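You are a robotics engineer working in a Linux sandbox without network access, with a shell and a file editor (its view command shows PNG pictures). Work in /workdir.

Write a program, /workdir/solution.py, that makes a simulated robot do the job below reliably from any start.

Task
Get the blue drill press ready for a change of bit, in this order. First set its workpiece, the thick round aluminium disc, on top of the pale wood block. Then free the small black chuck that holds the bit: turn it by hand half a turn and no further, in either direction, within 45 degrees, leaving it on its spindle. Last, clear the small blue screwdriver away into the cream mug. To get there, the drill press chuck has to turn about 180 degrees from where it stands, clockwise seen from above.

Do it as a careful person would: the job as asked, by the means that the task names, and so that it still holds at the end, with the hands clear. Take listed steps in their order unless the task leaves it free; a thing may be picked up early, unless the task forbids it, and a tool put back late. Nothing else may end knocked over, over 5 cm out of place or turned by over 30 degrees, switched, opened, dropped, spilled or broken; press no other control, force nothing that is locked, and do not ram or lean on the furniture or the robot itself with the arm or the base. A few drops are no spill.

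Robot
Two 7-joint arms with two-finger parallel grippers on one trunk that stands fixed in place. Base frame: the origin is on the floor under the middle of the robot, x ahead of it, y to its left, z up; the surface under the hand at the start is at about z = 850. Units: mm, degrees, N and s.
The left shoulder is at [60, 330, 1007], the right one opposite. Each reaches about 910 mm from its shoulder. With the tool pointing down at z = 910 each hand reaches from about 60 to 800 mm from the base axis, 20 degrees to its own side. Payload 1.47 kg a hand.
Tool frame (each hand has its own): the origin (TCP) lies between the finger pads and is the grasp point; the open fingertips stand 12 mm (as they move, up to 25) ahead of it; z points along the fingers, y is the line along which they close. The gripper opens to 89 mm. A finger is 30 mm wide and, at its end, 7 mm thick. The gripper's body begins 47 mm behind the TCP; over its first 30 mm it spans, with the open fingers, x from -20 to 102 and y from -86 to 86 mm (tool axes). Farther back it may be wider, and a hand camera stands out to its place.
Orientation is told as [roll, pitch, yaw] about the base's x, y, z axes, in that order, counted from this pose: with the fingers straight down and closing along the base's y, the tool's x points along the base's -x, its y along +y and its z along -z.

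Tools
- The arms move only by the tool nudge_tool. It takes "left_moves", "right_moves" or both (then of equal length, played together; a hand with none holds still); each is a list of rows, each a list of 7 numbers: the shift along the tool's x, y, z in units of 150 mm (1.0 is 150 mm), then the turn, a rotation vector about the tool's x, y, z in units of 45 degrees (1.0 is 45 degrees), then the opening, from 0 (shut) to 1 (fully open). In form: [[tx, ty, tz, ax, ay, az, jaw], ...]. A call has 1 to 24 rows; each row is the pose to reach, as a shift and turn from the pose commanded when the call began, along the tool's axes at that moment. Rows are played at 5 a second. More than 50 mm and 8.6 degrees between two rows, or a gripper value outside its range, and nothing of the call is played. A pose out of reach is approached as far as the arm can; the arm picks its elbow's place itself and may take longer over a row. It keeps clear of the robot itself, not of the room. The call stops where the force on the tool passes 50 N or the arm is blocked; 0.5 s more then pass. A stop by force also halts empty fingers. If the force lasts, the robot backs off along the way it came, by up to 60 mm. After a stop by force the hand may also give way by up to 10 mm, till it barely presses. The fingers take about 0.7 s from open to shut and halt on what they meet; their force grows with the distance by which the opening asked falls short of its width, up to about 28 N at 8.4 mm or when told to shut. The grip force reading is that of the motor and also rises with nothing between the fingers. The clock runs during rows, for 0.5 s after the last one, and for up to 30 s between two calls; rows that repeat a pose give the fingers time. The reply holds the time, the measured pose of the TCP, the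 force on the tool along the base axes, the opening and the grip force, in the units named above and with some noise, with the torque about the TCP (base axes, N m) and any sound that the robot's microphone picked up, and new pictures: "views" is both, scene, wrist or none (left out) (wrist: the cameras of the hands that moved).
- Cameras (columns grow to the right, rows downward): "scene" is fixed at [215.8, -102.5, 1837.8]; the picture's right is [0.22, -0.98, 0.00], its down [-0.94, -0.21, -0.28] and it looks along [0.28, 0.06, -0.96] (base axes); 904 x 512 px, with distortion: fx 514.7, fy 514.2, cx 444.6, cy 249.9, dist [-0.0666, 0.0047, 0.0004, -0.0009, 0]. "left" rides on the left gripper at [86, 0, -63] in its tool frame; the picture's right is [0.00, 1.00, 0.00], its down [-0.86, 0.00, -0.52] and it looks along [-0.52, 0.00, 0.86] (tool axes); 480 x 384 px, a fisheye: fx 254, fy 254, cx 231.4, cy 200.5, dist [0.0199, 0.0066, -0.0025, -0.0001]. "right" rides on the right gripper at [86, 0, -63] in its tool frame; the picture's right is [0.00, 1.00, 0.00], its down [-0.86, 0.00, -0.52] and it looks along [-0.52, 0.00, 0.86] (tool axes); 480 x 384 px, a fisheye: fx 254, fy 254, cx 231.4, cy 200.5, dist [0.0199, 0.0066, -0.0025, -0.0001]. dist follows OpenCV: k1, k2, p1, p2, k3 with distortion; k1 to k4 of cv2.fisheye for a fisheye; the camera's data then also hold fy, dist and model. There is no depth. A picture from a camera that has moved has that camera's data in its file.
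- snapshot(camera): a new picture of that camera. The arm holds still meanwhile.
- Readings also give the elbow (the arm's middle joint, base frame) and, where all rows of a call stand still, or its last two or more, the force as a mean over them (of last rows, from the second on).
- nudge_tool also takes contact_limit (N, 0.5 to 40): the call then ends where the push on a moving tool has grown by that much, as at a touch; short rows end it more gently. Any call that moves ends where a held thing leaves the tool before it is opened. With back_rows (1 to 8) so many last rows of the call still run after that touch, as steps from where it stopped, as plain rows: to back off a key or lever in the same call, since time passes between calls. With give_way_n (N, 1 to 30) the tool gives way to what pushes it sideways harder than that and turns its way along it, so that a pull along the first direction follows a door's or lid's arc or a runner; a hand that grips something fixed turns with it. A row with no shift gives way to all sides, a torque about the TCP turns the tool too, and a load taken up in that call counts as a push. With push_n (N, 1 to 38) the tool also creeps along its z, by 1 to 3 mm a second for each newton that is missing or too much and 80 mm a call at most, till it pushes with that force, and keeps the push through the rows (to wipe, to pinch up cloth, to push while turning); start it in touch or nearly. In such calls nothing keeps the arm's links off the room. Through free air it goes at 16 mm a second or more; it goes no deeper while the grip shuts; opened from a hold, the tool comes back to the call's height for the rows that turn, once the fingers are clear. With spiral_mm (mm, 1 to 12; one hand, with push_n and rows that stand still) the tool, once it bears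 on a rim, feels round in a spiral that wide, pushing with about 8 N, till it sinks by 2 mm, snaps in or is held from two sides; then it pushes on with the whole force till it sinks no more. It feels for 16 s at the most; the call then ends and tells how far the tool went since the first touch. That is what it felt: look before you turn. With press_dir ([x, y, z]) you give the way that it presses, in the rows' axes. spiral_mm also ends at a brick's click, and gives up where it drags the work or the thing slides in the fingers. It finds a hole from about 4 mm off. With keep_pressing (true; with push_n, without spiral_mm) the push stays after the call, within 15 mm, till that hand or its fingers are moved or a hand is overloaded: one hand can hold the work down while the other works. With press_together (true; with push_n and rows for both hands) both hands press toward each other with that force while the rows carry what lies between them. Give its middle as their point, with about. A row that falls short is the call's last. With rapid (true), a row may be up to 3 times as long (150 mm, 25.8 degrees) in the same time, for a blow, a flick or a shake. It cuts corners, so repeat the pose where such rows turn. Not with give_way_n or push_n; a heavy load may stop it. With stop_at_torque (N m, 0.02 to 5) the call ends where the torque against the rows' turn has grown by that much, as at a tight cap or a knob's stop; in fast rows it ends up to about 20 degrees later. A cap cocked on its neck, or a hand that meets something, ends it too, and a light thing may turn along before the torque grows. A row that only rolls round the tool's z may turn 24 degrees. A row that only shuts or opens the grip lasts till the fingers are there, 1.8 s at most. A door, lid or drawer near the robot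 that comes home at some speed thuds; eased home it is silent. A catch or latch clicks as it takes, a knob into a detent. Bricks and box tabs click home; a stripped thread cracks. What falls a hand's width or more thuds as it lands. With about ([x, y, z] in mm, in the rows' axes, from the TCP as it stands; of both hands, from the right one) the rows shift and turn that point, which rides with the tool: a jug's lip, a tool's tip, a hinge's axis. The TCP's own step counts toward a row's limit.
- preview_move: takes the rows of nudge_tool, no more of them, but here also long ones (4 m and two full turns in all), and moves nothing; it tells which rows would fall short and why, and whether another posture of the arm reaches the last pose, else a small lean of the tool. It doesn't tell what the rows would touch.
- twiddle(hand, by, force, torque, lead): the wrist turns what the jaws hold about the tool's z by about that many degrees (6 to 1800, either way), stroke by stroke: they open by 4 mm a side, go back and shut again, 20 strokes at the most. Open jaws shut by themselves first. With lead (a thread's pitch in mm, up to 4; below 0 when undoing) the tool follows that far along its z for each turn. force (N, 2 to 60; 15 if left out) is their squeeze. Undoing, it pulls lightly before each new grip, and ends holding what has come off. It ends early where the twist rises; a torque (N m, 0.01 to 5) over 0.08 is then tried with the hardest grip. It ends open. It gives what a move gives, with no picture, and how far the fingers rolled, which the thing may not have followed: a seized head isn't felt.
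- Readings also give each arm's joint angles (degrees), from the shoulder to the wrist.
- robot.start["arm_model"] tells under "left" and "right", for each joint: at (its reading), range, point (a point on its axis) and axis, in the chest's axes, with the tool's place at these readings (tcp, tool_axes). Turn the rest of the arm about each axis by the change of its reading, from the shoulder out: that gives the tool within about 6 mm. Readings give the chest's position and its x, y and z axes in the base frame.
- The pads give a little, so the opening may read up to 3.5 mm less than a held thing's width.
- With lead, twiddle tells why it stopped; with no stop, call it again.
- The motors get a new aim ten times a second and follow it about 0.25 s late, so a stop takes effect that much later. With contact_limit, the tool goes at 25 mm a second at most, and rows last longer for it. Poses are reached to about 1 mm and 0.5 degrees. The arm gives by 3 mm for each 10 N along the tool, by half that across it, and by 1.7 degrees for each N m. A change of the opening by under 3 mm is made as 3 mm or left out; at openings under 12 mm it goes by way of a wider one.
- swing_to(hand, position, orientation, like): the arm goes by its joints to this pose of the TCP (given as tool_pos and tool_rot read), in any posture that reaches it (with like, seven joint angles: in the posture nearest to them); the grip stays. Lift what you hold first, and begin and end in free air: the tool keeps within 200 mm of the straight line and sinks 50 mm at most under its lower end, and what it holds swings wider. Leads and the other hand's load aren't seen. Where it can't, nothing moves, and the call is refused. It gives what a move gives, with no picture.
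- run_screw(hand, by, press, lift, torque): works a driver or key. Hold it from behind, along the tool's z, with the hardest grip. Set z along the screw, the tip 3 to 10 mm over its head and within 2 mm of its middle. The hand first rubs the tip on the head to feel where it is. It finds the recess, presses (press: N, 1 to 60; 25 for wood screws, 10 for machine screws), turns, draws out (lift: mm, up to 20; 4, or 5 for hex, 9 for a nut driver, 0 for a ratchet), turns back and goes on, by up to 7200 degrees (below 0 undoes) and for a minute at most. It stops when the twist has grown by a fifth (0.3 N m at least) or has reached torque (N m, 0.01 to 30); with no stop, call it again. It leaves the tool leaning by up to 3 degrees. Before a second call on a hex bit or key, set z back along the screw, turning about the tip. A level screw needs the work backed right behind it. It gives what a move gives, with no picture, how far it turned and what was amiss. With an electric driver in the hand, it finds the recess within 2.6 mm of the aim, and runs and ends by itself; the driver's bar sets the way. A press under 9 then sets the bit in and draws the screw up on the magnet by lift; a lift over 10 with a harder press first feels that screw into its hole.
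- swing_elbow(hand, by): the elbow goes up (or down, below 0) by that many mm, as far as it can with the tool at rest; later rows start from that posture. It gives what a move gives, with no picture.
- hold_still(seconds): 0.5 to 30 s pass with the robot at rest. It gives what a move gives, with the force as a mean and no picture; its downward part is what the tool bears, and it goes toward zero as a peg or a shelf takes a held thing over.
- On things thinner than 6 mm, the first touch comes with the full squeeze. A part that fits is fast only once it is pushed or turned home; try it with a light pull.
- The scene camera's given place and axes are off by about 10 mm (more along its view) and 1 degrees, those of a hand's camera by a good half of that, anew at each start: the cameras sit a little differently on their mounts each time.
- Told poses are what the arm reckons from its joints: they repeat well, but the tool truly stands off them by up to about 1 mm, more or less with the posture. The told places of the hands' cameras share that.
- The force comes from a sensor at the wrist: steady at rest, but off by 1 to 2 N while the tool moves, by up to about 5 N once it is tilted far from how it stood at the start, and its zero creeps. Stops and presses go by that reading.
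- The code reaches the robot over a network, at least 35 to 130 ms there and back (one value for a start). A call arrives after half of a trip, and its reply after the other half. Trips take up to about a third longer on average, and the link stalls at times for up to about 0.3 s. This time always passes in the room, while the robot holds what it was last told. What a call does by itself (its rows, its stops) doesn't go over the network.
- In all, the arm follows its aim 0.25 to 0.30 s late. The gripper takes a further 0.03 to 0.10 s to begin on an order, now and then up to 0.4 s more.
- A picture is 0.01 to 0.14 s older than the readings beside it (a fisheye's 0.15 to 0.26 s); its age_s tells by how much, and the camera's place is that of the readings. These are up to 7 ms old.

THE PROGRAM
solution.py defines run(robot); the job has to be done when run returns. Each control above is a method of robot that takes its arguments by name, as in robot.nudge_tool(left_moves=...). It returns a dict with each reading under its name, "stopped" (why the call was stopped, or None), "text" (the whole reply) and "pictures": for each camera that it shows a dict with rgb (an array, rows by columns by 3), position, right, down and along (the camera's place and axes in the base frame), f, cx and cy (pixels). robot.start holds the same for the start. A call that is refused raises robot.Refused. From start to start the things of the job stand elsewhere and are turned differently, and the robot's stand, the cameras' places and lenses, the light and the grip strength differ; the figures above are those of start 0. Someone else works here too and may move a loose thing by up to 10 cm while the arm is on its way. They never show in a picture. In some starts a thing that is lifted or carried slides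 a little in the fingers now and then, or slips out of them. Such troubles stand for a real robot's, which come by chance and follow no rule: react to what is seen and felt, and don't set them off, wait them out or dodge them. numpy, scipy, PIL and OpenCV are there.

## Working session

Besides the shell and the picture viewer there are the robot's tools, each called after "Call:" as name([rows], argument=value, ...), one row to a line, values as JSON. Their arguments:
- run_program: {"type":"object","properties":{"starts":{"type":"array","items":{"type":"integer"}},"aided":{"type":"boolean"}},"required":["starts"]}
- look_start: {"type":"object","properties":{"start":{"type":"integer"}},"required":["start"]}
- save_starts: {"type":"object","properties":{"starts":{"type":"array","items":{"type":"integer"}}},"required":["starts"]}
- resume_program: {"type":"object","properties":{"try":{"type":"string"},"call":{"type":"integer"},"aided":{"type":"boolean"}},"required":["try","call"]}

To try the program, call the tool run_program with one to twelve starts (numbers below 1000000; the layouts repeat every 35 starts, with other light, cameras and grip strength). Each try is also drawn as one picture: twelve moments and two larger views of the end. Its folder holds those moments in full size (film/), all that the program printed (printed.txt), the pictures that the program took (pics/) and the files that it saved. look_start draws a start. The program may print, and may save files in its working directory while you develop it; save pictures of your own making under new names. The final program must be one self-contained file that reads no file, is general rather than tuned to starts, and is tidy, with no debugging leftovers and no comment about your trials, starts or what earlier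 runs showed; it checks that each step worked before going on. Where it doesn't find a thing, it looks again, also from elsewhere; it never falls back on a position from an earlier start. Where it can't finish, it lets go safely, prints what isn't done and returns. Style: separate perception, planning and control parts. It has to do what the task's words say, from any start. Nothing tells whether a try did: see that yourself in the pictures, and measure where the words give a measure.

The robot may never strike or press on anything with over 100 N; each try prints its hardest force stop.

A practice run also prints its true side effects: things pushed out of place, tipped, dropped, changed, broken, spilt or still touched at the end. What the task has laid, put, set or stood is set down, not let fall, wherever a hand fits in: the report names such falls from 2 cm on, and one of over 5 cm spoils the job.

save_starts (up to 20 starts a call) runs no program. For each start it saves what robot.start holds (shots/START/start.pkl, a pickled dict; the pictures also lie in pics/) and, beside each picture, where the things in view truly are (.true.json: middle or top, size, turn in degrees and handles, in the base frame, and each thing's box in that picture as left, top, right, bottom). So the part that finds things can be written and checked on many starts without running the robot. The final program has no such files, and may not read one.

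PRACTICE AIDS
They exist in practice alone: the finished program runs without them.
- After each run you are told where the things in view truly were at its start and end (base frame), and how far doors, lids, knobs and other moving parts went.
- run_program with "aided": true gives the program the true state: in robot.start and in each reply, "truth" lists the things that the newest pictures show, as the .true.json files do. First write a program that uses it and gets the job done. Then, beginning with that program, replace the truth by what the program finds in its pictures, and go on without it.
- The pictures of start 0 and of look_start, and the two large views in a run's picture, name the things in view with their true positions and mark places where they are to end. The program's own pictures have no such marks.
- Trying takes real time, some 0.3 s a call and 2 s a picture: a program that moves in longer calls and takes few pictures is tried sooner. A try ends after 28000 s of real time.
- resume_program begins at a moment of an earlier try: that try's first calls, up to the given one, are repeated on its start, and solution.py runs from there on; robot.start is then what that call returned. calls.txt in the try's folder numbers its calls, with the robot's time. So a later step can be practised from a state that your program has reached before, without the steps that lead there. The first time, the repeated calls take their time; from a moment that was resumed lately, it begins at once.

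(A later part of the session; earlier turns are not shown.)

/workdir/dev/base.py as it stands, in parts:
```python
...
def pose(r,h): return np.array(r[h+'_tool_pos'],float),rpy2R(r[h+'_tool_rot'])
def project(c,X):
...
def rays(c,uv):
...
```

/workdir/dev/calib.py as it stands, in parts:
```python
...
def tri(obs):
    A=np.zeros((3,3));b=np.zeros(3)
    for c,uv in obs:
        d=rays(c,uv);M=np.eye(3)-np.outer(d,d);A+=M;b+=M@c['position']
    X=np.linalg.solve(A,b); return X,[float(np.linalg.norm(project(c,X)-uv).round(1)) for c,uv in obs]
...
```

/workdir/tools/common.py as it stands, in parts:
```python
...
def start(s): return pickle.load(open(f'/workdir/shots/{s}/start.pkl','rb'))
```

View /workdir/out/a.png

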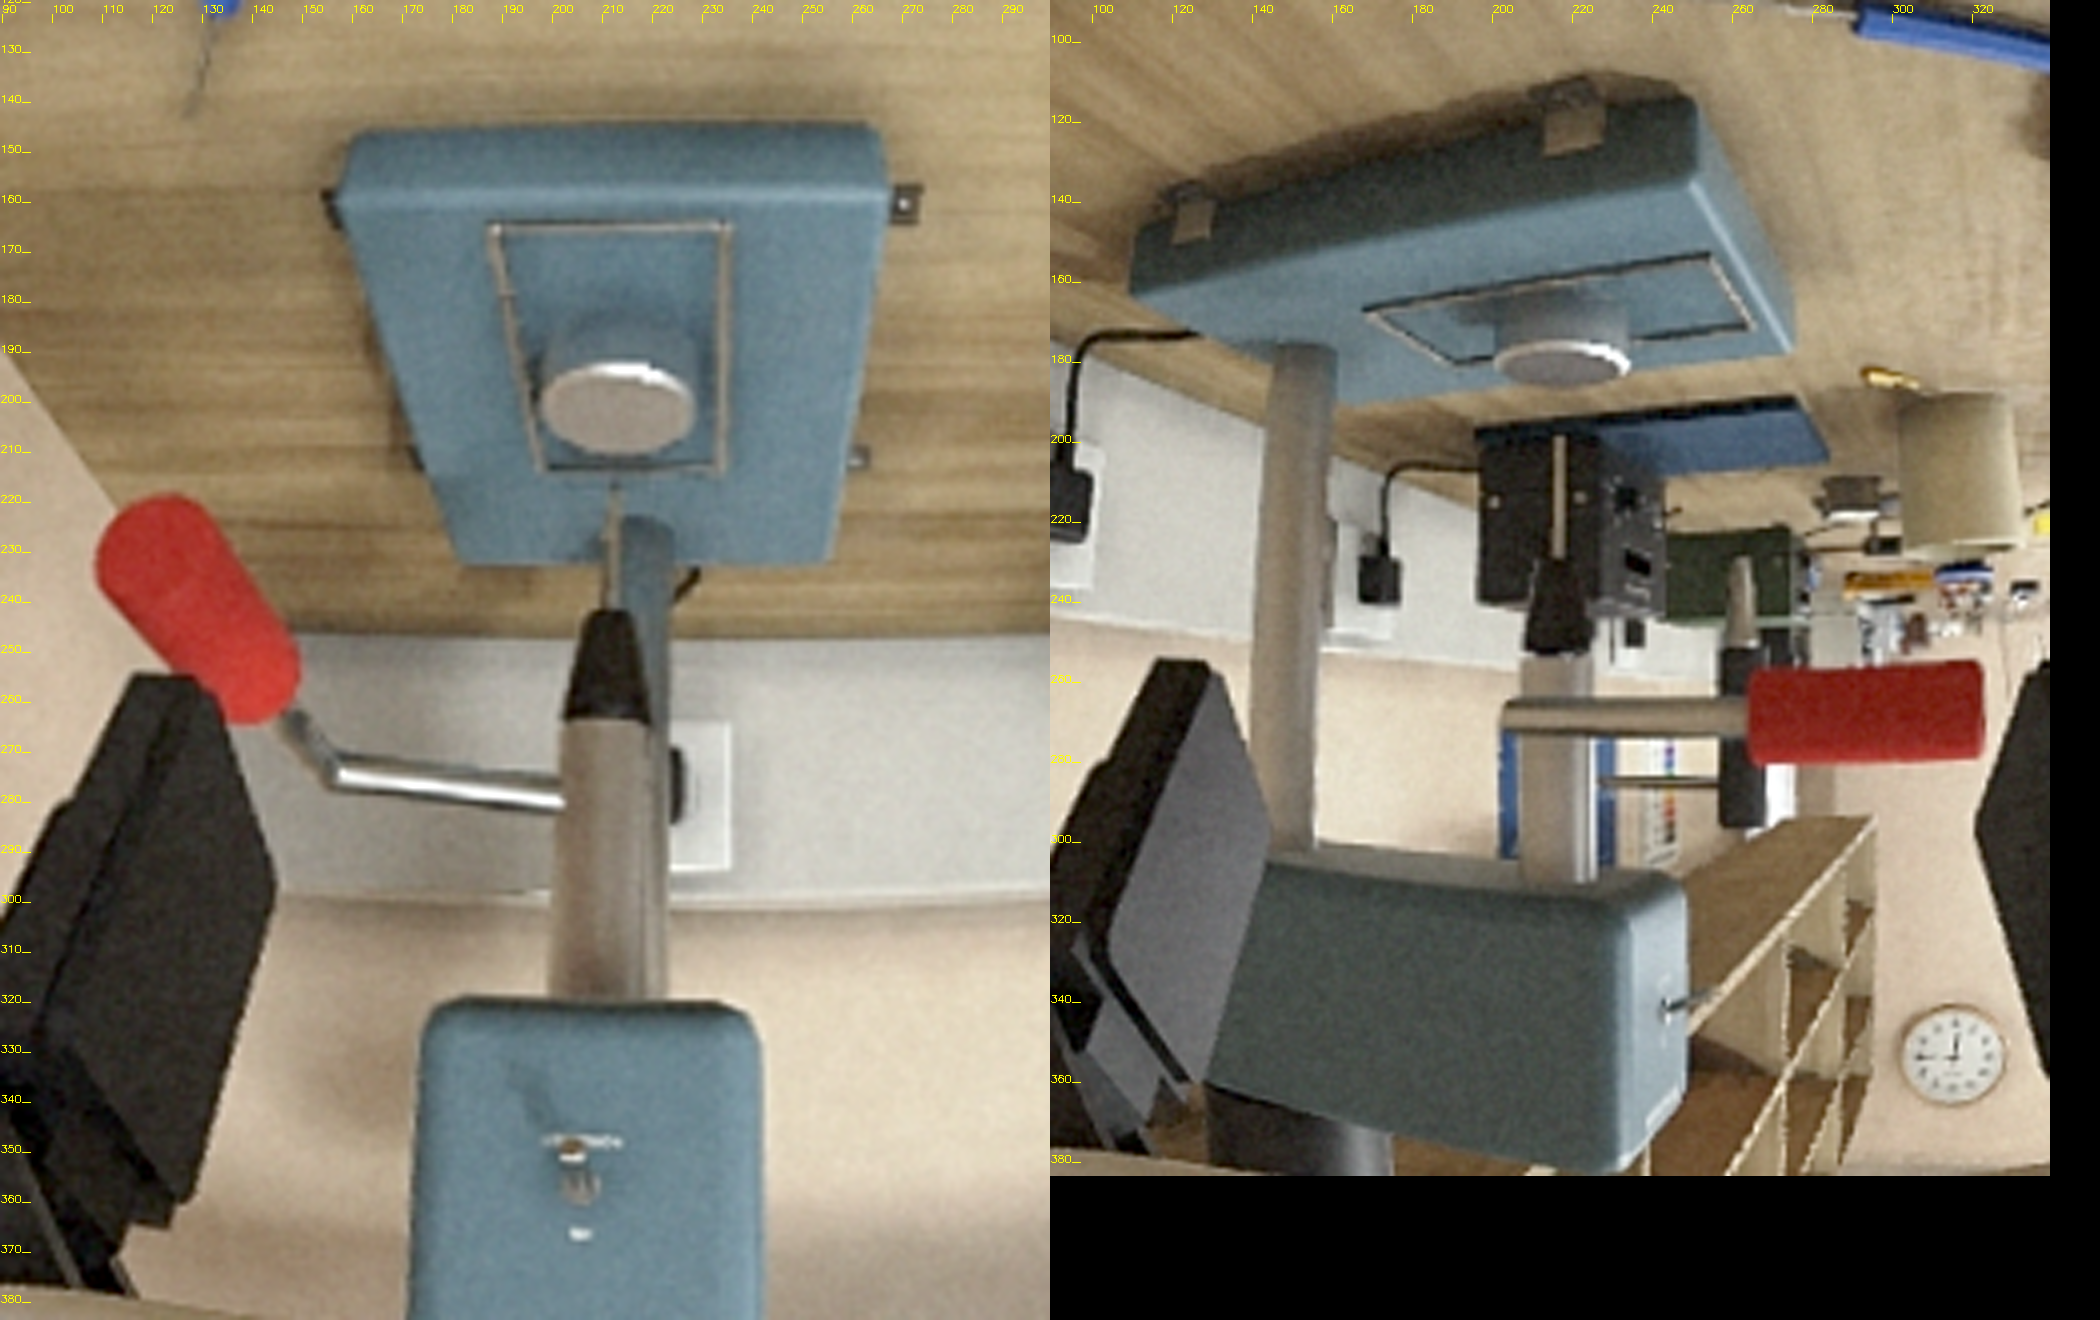

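```bash
cd /workdir; cat > dev/m1.py <<'E'
from calib import *
D=pickle.load(open('out/cal0.pkl','rb')); R=D['R']; a,b=R[1],R[6]; O=np.array([690,-130,0])
def A(x,y): return (90+x/5-.5,120+y/5-.5)
def B(x,y): return (90+(x-1050)/4-.5,90+y/4-.5)
for n,p,q in [('frame fr',(492,228),(1712,256)),('frame fl',(728,226),(1752,328)),('frame br',(540,470),(1368,313)),('bit tip',(614,482),(1559,436)),('chuck bot',(605,615),(1559,560)),('chuck top',(605,715),(1557,652)),('rod bend',(335,772),(1505,716)),('grip end',(158,550),(1978,710)),('grip start',(250,675),(1752,716)),('base top fr',(340,205),(1695,182)),('base top fl',(888,200),(1793,350)),('base top br',(460,563),(1130,295)),('base bot fr',(355,130),(1690,98)),('head bot fr',(430,1005),(1625,895)),('head bot fl',(755,1005),(1680,875)),('col base',(645,540),(1302,352)),('disc top',(618,410),(1562,363)),('switch',(573,1148),(1700,1000))]:
    X,e=tri([(a,A(*p)),(b,B(*q))]); print(n,(X-O).round(1),e)
def ony(c,uv,y):
    d=rays(c,uv); return c['position']+d*((y-c['position'][1])/d[1])
print('head top fr',ony(b,B(1618,1170),-130-40)-O,'head back bot',ony(b,B(1265,862),-170)-O)
E
python3 dev/m1.py
```

```text
frame fr [-69.6 -36.6 887. ] [0.3, 0.3]
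frame fl [-67.8  34.5 886.5] [0.3, 0.3]
frame br [ 68.5 -37.  887.7] [0.1, 0.1]
bit tip [ 7.000e-01 -1.900e+00  9.346e+02] [0.4, 0.4]
chuck bot [-3.000e-01 -2.800e+00  9.823e+02] [0.4, 0.5]
chuck top [ 3.0000e-01 -1.7000e+00  1.0153e+03] [1.1, 1.1]
rod bend [ -14.9  -75.6 1039.2] [0.3, 0.4]
grip end [-147.5  -75.5 1039.8] [0.3, 0.3]
grip start [ -87.8  -76.2 1039.6] [0.2, 0.2]
base top fr [-77.2 -83.1 883.7] [0.0, 0.0]
base top fl [-75.6  82.3 881.4] [0.3, 0.3]
base top br [156.  -84.2 882.9] [0.1, 0.1]
base bot fr [-77.6 -83.8 852.5] [0.7, 0.9]
head bot fr [ -37.5  -37.5 1101.2] [3.2, 3.0]
head bot fl [ -33.2   39.6 1102.9] [0.4, 0.3]
col base [130.7   0.9 883.5] [0.3, 0.4]
disc top [ 3.000e-01 -1.700e+00  9.059e+02] [0.0, 0.1]
switch [ -52.8   -1.5 1139.8] [1.2, 1.0]
head top fr [ -36.57975529  -40.         1192.62529384] head back bot [ 103.28163547  -40.         1099.37739013]
```

```bash
cd /workdir; cat > dev/m2.py <<'E'
from calib import *
D=pickle.load(open('out/cal0.pkl','rb')); G=D['G']
def plane_view(c,st,ax,lo,hi,s=3,off=0):
    p,R=pose(st,'left')
    u=np.arange(lo[0],hi[0],1/s);v=np.arange(lo[1],hi[1],1/s);U,V=np.meshgrid(u,v)
    X=np.zeros(U.shape+(3,));X[...,ax]=U;X[...,2]=V;X[...,1-ax]=off
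    uv=project(c,X@R.T+p).astype(np.float32); im=cv2.remap(c['rgb'][...,::-1].copy(),uv[...,0],uv[...,1],cv2.INTER_CUBIC)
    im=(255*(im/255.)**.6).astype(np.uint8)
    for x in range(lo[0],hi[0],20): cv2.line(im,((x-lo[0])*s,0),((x-lo[0])*s,2000),(0,255,255) if x else (0,0,255),1) if x%40==0 else 0; cv2.putText(im,str(x),((x-lo[0])*s,12),0,.35,(255,0,0))
    for y in range(lo[1],hi[1],20): cv2.line(im,(0,(y-lo[1])*s),(2000,(y-lo[1])*s),(0,255,255) if y else (0,0,255),1) if y%40==0 else 0; cv2.putText(im,str(y),(0,(y-lo[1])*s),0,.35,(255,0,0))
    print('cam in tool',(R.T@(c['position']-p)).round())
    return im
cv2.imwrite('out/a.png',np.hstack([plane_view(*G[0],0,(-100,-320),(140,40)),plane_view(*G[3],1,(-120,-320),(120,40)),plane_view(*G[6],1,(-100,-320),(100,40))]))
E
python3 dev/m2.py
```

```text
cam in tool [  -1. -285.  -51.]
cam in tool [-266. -101.    1.]
cam in tool [-266. -100.    0.]
```

View /workdir/out/a.png

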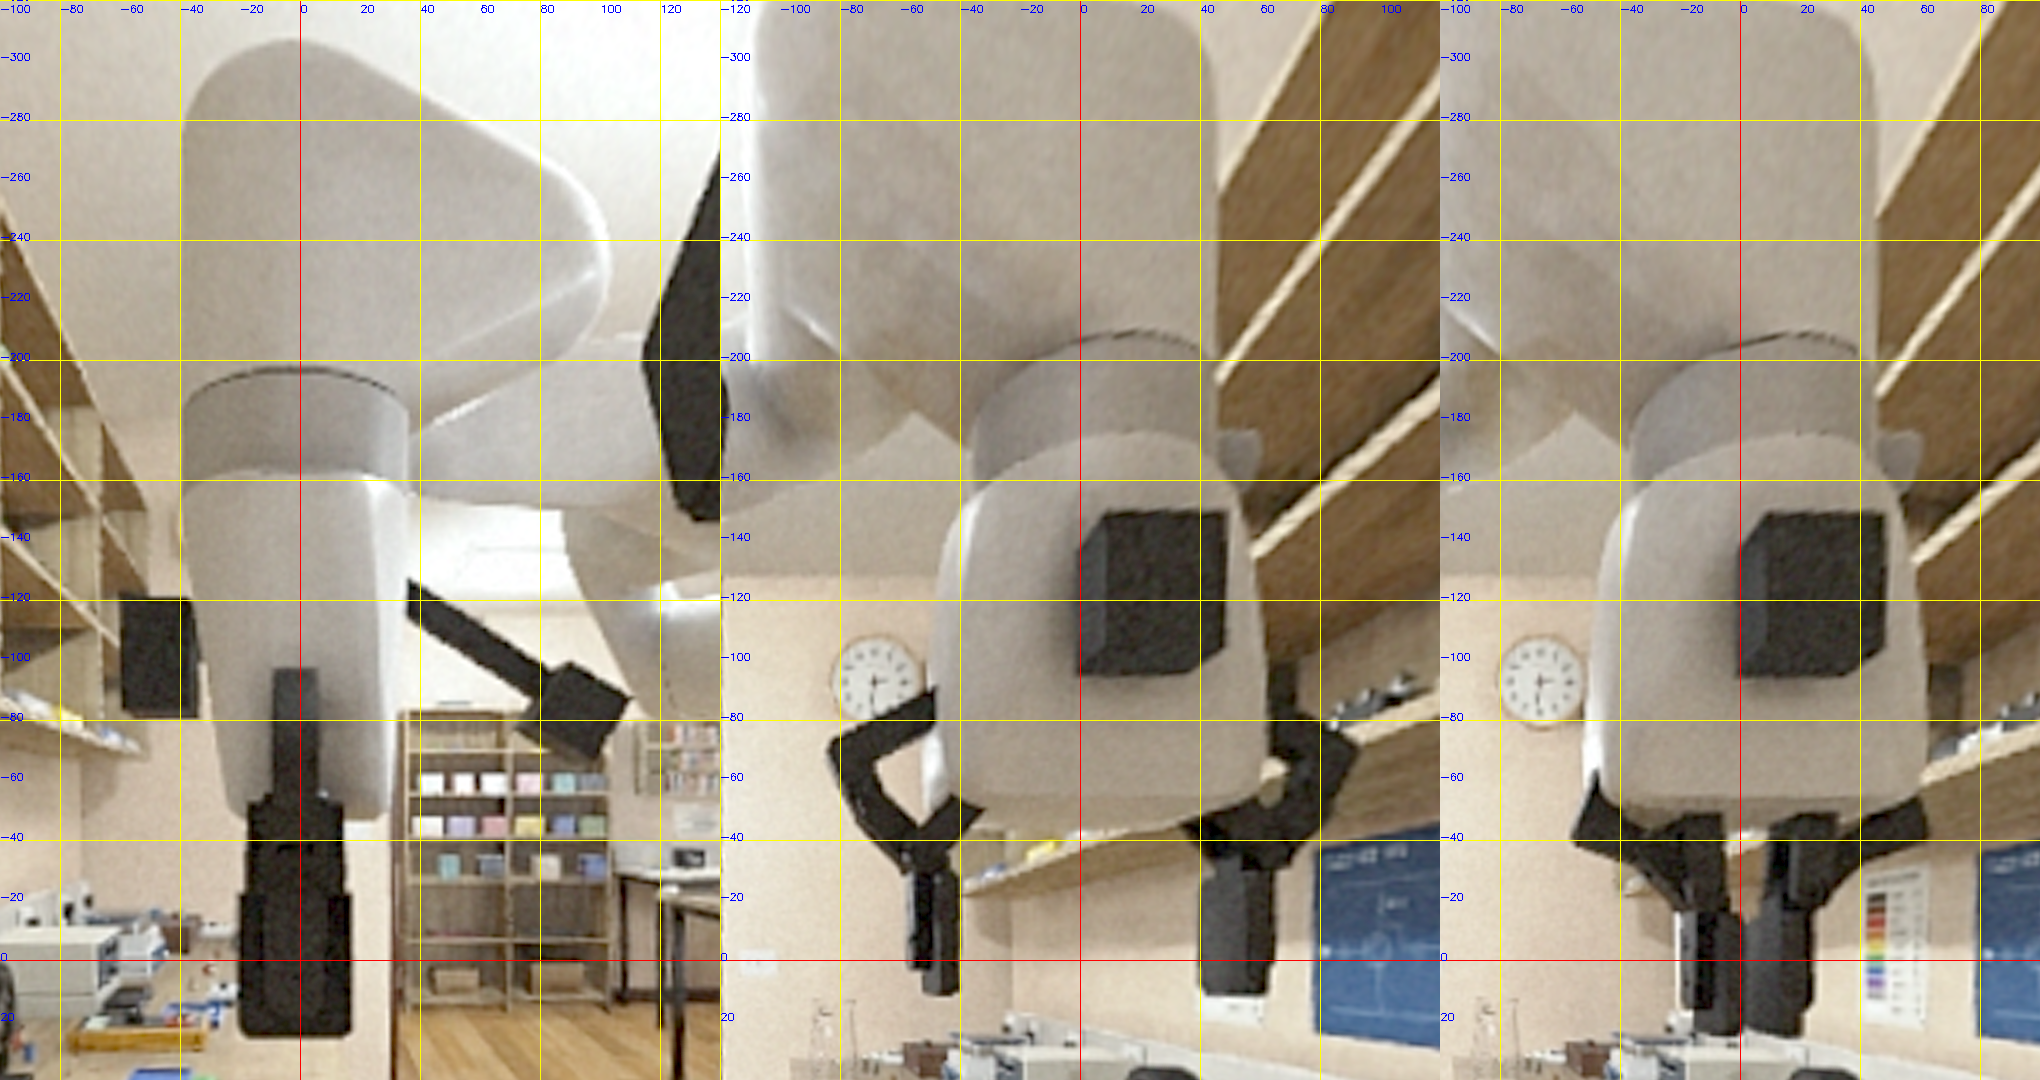

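```bash
cd /workdir; mkdir -p src; cat > src/10_geometry.py <<'E'
"""Gets a drill press ready for a change of bit.

Sets the aluminium disc on the wood block, turns the chuck half a turn clockwise and puts the screwdriver into the
mug. The parts: geometry and shapes, perception, planning, control, the job. Units are mm, degrees and N.
"""
import itertools
import warnings
from dataclasses import dataclass, field, replace

import cv2
import numpy as np
from scipy import ndimage
from scipy.optimize import least_squares
from scipy.spatial.transform import Rotation

# ======================================================================================================================
# Geometry
# ======================================================================================================================

HANDS = ("left", "right")
EX, EY, EZ = np.eye(3)
FINGERS_DOWN = np.diag([-1.0, 1.0, -1.0])


class Trouble(Exception):
    """A step did not go as planned."""


def norm(v):
    return np.linalg.norm(v, axis=-1)


def unit(v):
    return v / (norm(v)[..., None] + 1e-12)


def turn(vector):
    """The rotation matrix of a rotation vector in degrees."""
    return Rotation.from_rotvec(np.array(vector, float), degrees=True).as_matrix()


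def turn_vector(matrix):
    return Rotation.from_matrix(matrix).as_rotvec(degrees=True)


def frame(position=(0, 0, 0), rotation=np.eye(3)):
    pose = np.eye(4)
    pose[:3, :3], pose[:3, 3] = rotation, position
    return pose


def upright(position, yaw=0.0):
    return frame(position, turn(EZ * yaw))


def yaw_of(pose):
    return np.degrees(np.arctan2(pose[1, 0], pose[0, 0]))


def shifted(pose, by):
    return frame(by) @ pose


def moved(pose, points):
    return points @ pose[:3, :3].T + pose[:3, 3]


def inverse(pose):
    return np.linalg.inv(pose)


def leaning(heading, tilt, spin=0.0):
    """Tool axes with the fingers leaning from straight down towards a heading; with no spin the camera trails."""
    return turn(EZ * heading) @ turn(-EY * tilt) @ FINGERS_DOWN @ turn(EZ * spin)


def gap_between(a, b):
    """Distance and angle between two poses."""
    return norm(a[:3, 3] - b[:3, 3]), norm(turn_vector(a[:3, :3].T @ b[:3, :3]))


def sampled(poses, step, angle):
    """The poses after the first along straight lines through the given ones, at most a step and an angle apart."""
    samples = []
    for a, b in zip(poses, poses[1:]):
        spin = turn_vector(a[:3, :3].T @ b[:3, :3])
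        count = max(1, int(np.ceil(max(norm(b[:3, 3] - a[:3, 3]) / step, norm(spin) / angle))))
        for share in np.arange(1, count + 1) / count:
            samples.append(frame(a[:3, 3] + share * (b[:3, 3] - a[:3, 3]), a[:3, :3] @ turn(share * spin)))
    return samples


E
cat > src/30_robot_model.py <<'E'
# ======================================================================================================================
# The robot's body
# ======================================================================================================================

FULL_OPENING = 88.8
FINGER_WIDTH = 30.0
CAMERA_AT = np.array([86.0, 0.0, -63.0])
CAMERA_ALONG = unit(np.array([-0.515, 0.0, 0.857]))


def fingertip_ahead(opening):
    """How far the fingertips stand ahead of the TCP: they ride on links of 55 mm."""
    return np.sqrt(55.0 ** 2 - (opening / 2 - 8.9) ** 2) - 30.0


def finger_balls(opening):
    """Balls (x, y, z, radius) in the tool frame that fill the two pads and their backs."""
    half, tip = opening / 2, fingertip_ahead(opening)
    balls = [(x, half + 3.5, tip - back, 3.5) for x in (-12, 0, 12) for back in (3, 13, 24, 35)]
    balls += [(x, half + 8, tip - back, 6) for x in (-7, 7) for back in (15, 28)]
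    return np.array(balls + [(x, -y, z, r) for x, y, z, r in balls])


def palm_balls(opening):
    """Balls in the tool frame that fill the rest of the hand: links, body, camera, bracket and wrist flange."""
    half, tip, share = opening / 2, fingertip_ahead(opening), opening / FULL_OPENING
    root = np.array([half + 11, tip - 46])
    knuckle = np.array([49 + 29 * share, -46 - 24 * share])
    side = [(0, *root, 14), (0, *(root + knuckle) / 2, 10), (0, *knuckle, 10), (0, *(root + [20, -76]) / 2, 13),
            (0, 28, -74, 27), (0, 20, -105, 33), (0, 14, -135, 38), (-47, 8, -87, 14), (-47, 8, -108, 14)]
    side += [(x, y, -57, 10) for x in (-12, 15) for y in (14, 41)]
    middle = [(0, 0, -74, 27), (90, 0, -81, 22), (69, 0, -97, 9), (54, 0, -107, 9), (40, 0, -116, 9)]
    middle += [(0, 0, z, 41) for z in (-165, -195, -225, -255)]
    return np.array(side + [(x, -y, z, r) for x, y, z, r in side] + middle)


class Arm:
    """Kinematics of one arm, for many postures at once, and balls that fill its links."""

    def __init__(self, start, hand):
        model, chest = start["arm_model"][hand], np.array(start["chest axes"], float).T
        to_base = frame(start["chest position"], Rotation.from_matrix(chest).as_matrix())
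        self.hand = hand
        self.zero = np.array(model["at"], float)
        self.low, self.high = np.array(model["range"], float).T
        self.points = moved(to_base, np.array(model["point"], float))
        self.axes = unit(np.array(model["axis"], float) @ to_base[:3, :3].T)
        self.tool = to_base @ frame(model["tcp"], Rotation.from_matrix(np.array(model["tool_axes"]).T).as_matrix())
        self.crosses = np.array([np.cross(axis, np.eye(3)).T for axis in self.axes])
        self.link_of_ball, self.balls = self._fill_links()

    def _fill_links(self):
        shoulder, _, upper, elbow, wrist, _, flange = self.points
        along = self.axes[4] * np.sign(self.axes[4] @ (wrist - elbow))
        down, across = self.tool[:3, 2], self.axes[5]
        head = flange + down * (down @ (wrist - flange))
        balls = [(1, shoulder + (upper - shoulder) * share, 68) for share in (0.3, 0.6, 0.9)]
        balls += [(3, elbow + self.axes[3] * side, 58) for side in (-30, 30)]
        balls += [(3, wrist - along * back, 52) for back in (340, 290, 240, 190)]
        balls += [(4, wrist - along * back + across * side, 44) for back, side in FOREARM]
        balls += [(5, wrist + across * side, 40) for side in (-20, 20)] + [(5, (wrist + head) / 2, 48)]
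        return np.array([link for link, _, _ in balls]), np.array([[*centre, r] for _, centre, r in balls])

    def links(self, joints):
        """How each link has moved from the model's posture: (postures, 7, 4, 4)."""
        angles = np.radians(np.atleast_2d(joints) - self.zero)[..., None, None]
        steps = np.tile(np.eye(4), (len(angles), 7, 1, 1))
        steps[..., :3, :3] += np.sin(angles) * self.crosses + (1 - np.cos(angles)) * (self.crosses @ self.crosses)
        steps[..., :3, 3] = self.points - (steps[..., :3, :3] @ self.points[..., None])[..., 0]
        for joint in range(1, 7):
            steps[:, joint] = steps[:, joint - 1] @ steps[:, joint]
        return steps

    def poses(self, joints):
        return self.links(joints)[:, 6] @ self.tool

    def link_balls(self, joints):
        links = self.links(joints)[:, self.link_of_ball]
        centres = (links[..., :3, :3] @ self.balls[:, :3, None])[..., 0] + links[..., :3, 3]
        return centres, self.balls[:, 3]

    def _jacobian(self, joints):
        links = self.links(joints)
        poses = links[:, 6] @ self.tool
        axes = (links[..., :3, :3] @ self.axes[..., None])[..., 0]
        points = (links[..., :3, :3] @ self.points[..., None])[..., 0] + links[..., :3, 3]
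        columns = np.concatenate([np.cross(axes, poses[:, None, :3, 3] - points), 200 * axes], axis=-1)
        return poses, columns.transpose(0, 2, 1)

    def solve(self, targets, joints, rounds):
        """Least joint motion from the given postures to the target poses; also tells which arrived."""
        joints = np.array(joints, float)
        for remaining in range(rounds, -1, -1):
            poses, jacobian = self._jacobian(joints)
            spin = Rotation.from_matrix(targets[:, :3, :3] @ poses[:, :3, :3].transpose(0, 2, 1)).as_rotvec()
            error = np.concatenate([targets[:, :3, 3] - poses[:, :3, 3], 200 * spin], axis=-1)
            if not remaining or norm(error).max() < 0.3:
                return joints, norm(error) < 1.5
            back = jacobian.transpose(0, 2, 1)
            step = np.degrees(back @ np.linalg.solve(jacobian @ back + 50 * np.eye(6), error[..., None]))[..., 0]
            step *= np.minimum(1, 25 / (np.abs(step).max(axis=1, keepdims=True) + 1e-9))
            joints = np.clip(joints + step, self.low + 3, self.high - 3)

    def ease(self, joints):
        """How far the postures are from a stretched or folded one, in mm of tool motion per radian."""
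        return np.linalg.svd(self._jacobian(joints)[1], compute_uv=False)[:, -1]

    def room(self, joints):
        """Degrees to the nearest joint limit."""
        return np.minimum(joints - self.low, self.high - joints).min(axis=-1)


E
cat > dev/m3.py <<'E'
from calib import *
g={}
exec(open('src/10_geometry.py').read()+'FOREARM=[(140,10),(95,35),(50,52),(0,58)]\n'+open('src/30_robot_model.py').read(),g)
def draw(im,c,st,s0,h,sc):
    a=g['Arm'](s0,h); q=st[h+'_joint angles']; C,r=a.link_balls(q); T=a.poses(q)[0]; w=st[h+'_opening']
    B=np.r_[g['finger_balls'](w),g['palm_balls'](w)]
    for C,r,col in [(C[0],r,(0,0,255)),(g['moved'](T,B[:,:3]),B[:,3],(0,200,0))]:
        for X,rr in zip(C,r):
            d=X-c['position']; d/=np.linalg.norm(d); u=np.cross(d,[.1,.2,1]);u/=np.linalg.norm(u);v=np.cross(d,u)
            if d@c['along']<.3: continue
            t=np.linspace(0,6.3,30)[:,None]; uv=project(c,X+rr*(u*np.cos(t)+v*np.sin(t)))
            cv2.polylines(im,[(uv*sc).astype(np.int32)],True,col,1)
ims=[]
for s in (0,7,13,15):
    st=start(s); c=st['pictures']['scene']; im=c['rgb'][...,::-1].copy()
    for h in ('left','right'): draw(im,c,st,st,h,1)
    ims.append(im)
D=pickle.load(open('out/cal0.pkl','rb')); gi=[]
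for k in (0,1,3):
    c,st=D['G'][k]; im=cv2.resize(c['rgb'][...,::-1].copy(),None,fx=1.25,fy=1.25); draw(im,c,st,start(0),'left',1.25); gi.append(im)
gi=np.hstack(gi); gi=np.pad(gi,((0,0),(0,1808-gi.shape[1]),(0,0)))
cv2.imwrite('out/a.png',np.vstack([np.hstack(ims[:2]),np.hstack(ims[2:]),gi]))
E
python3 dev/m3.py
```

```text
(no output)
```

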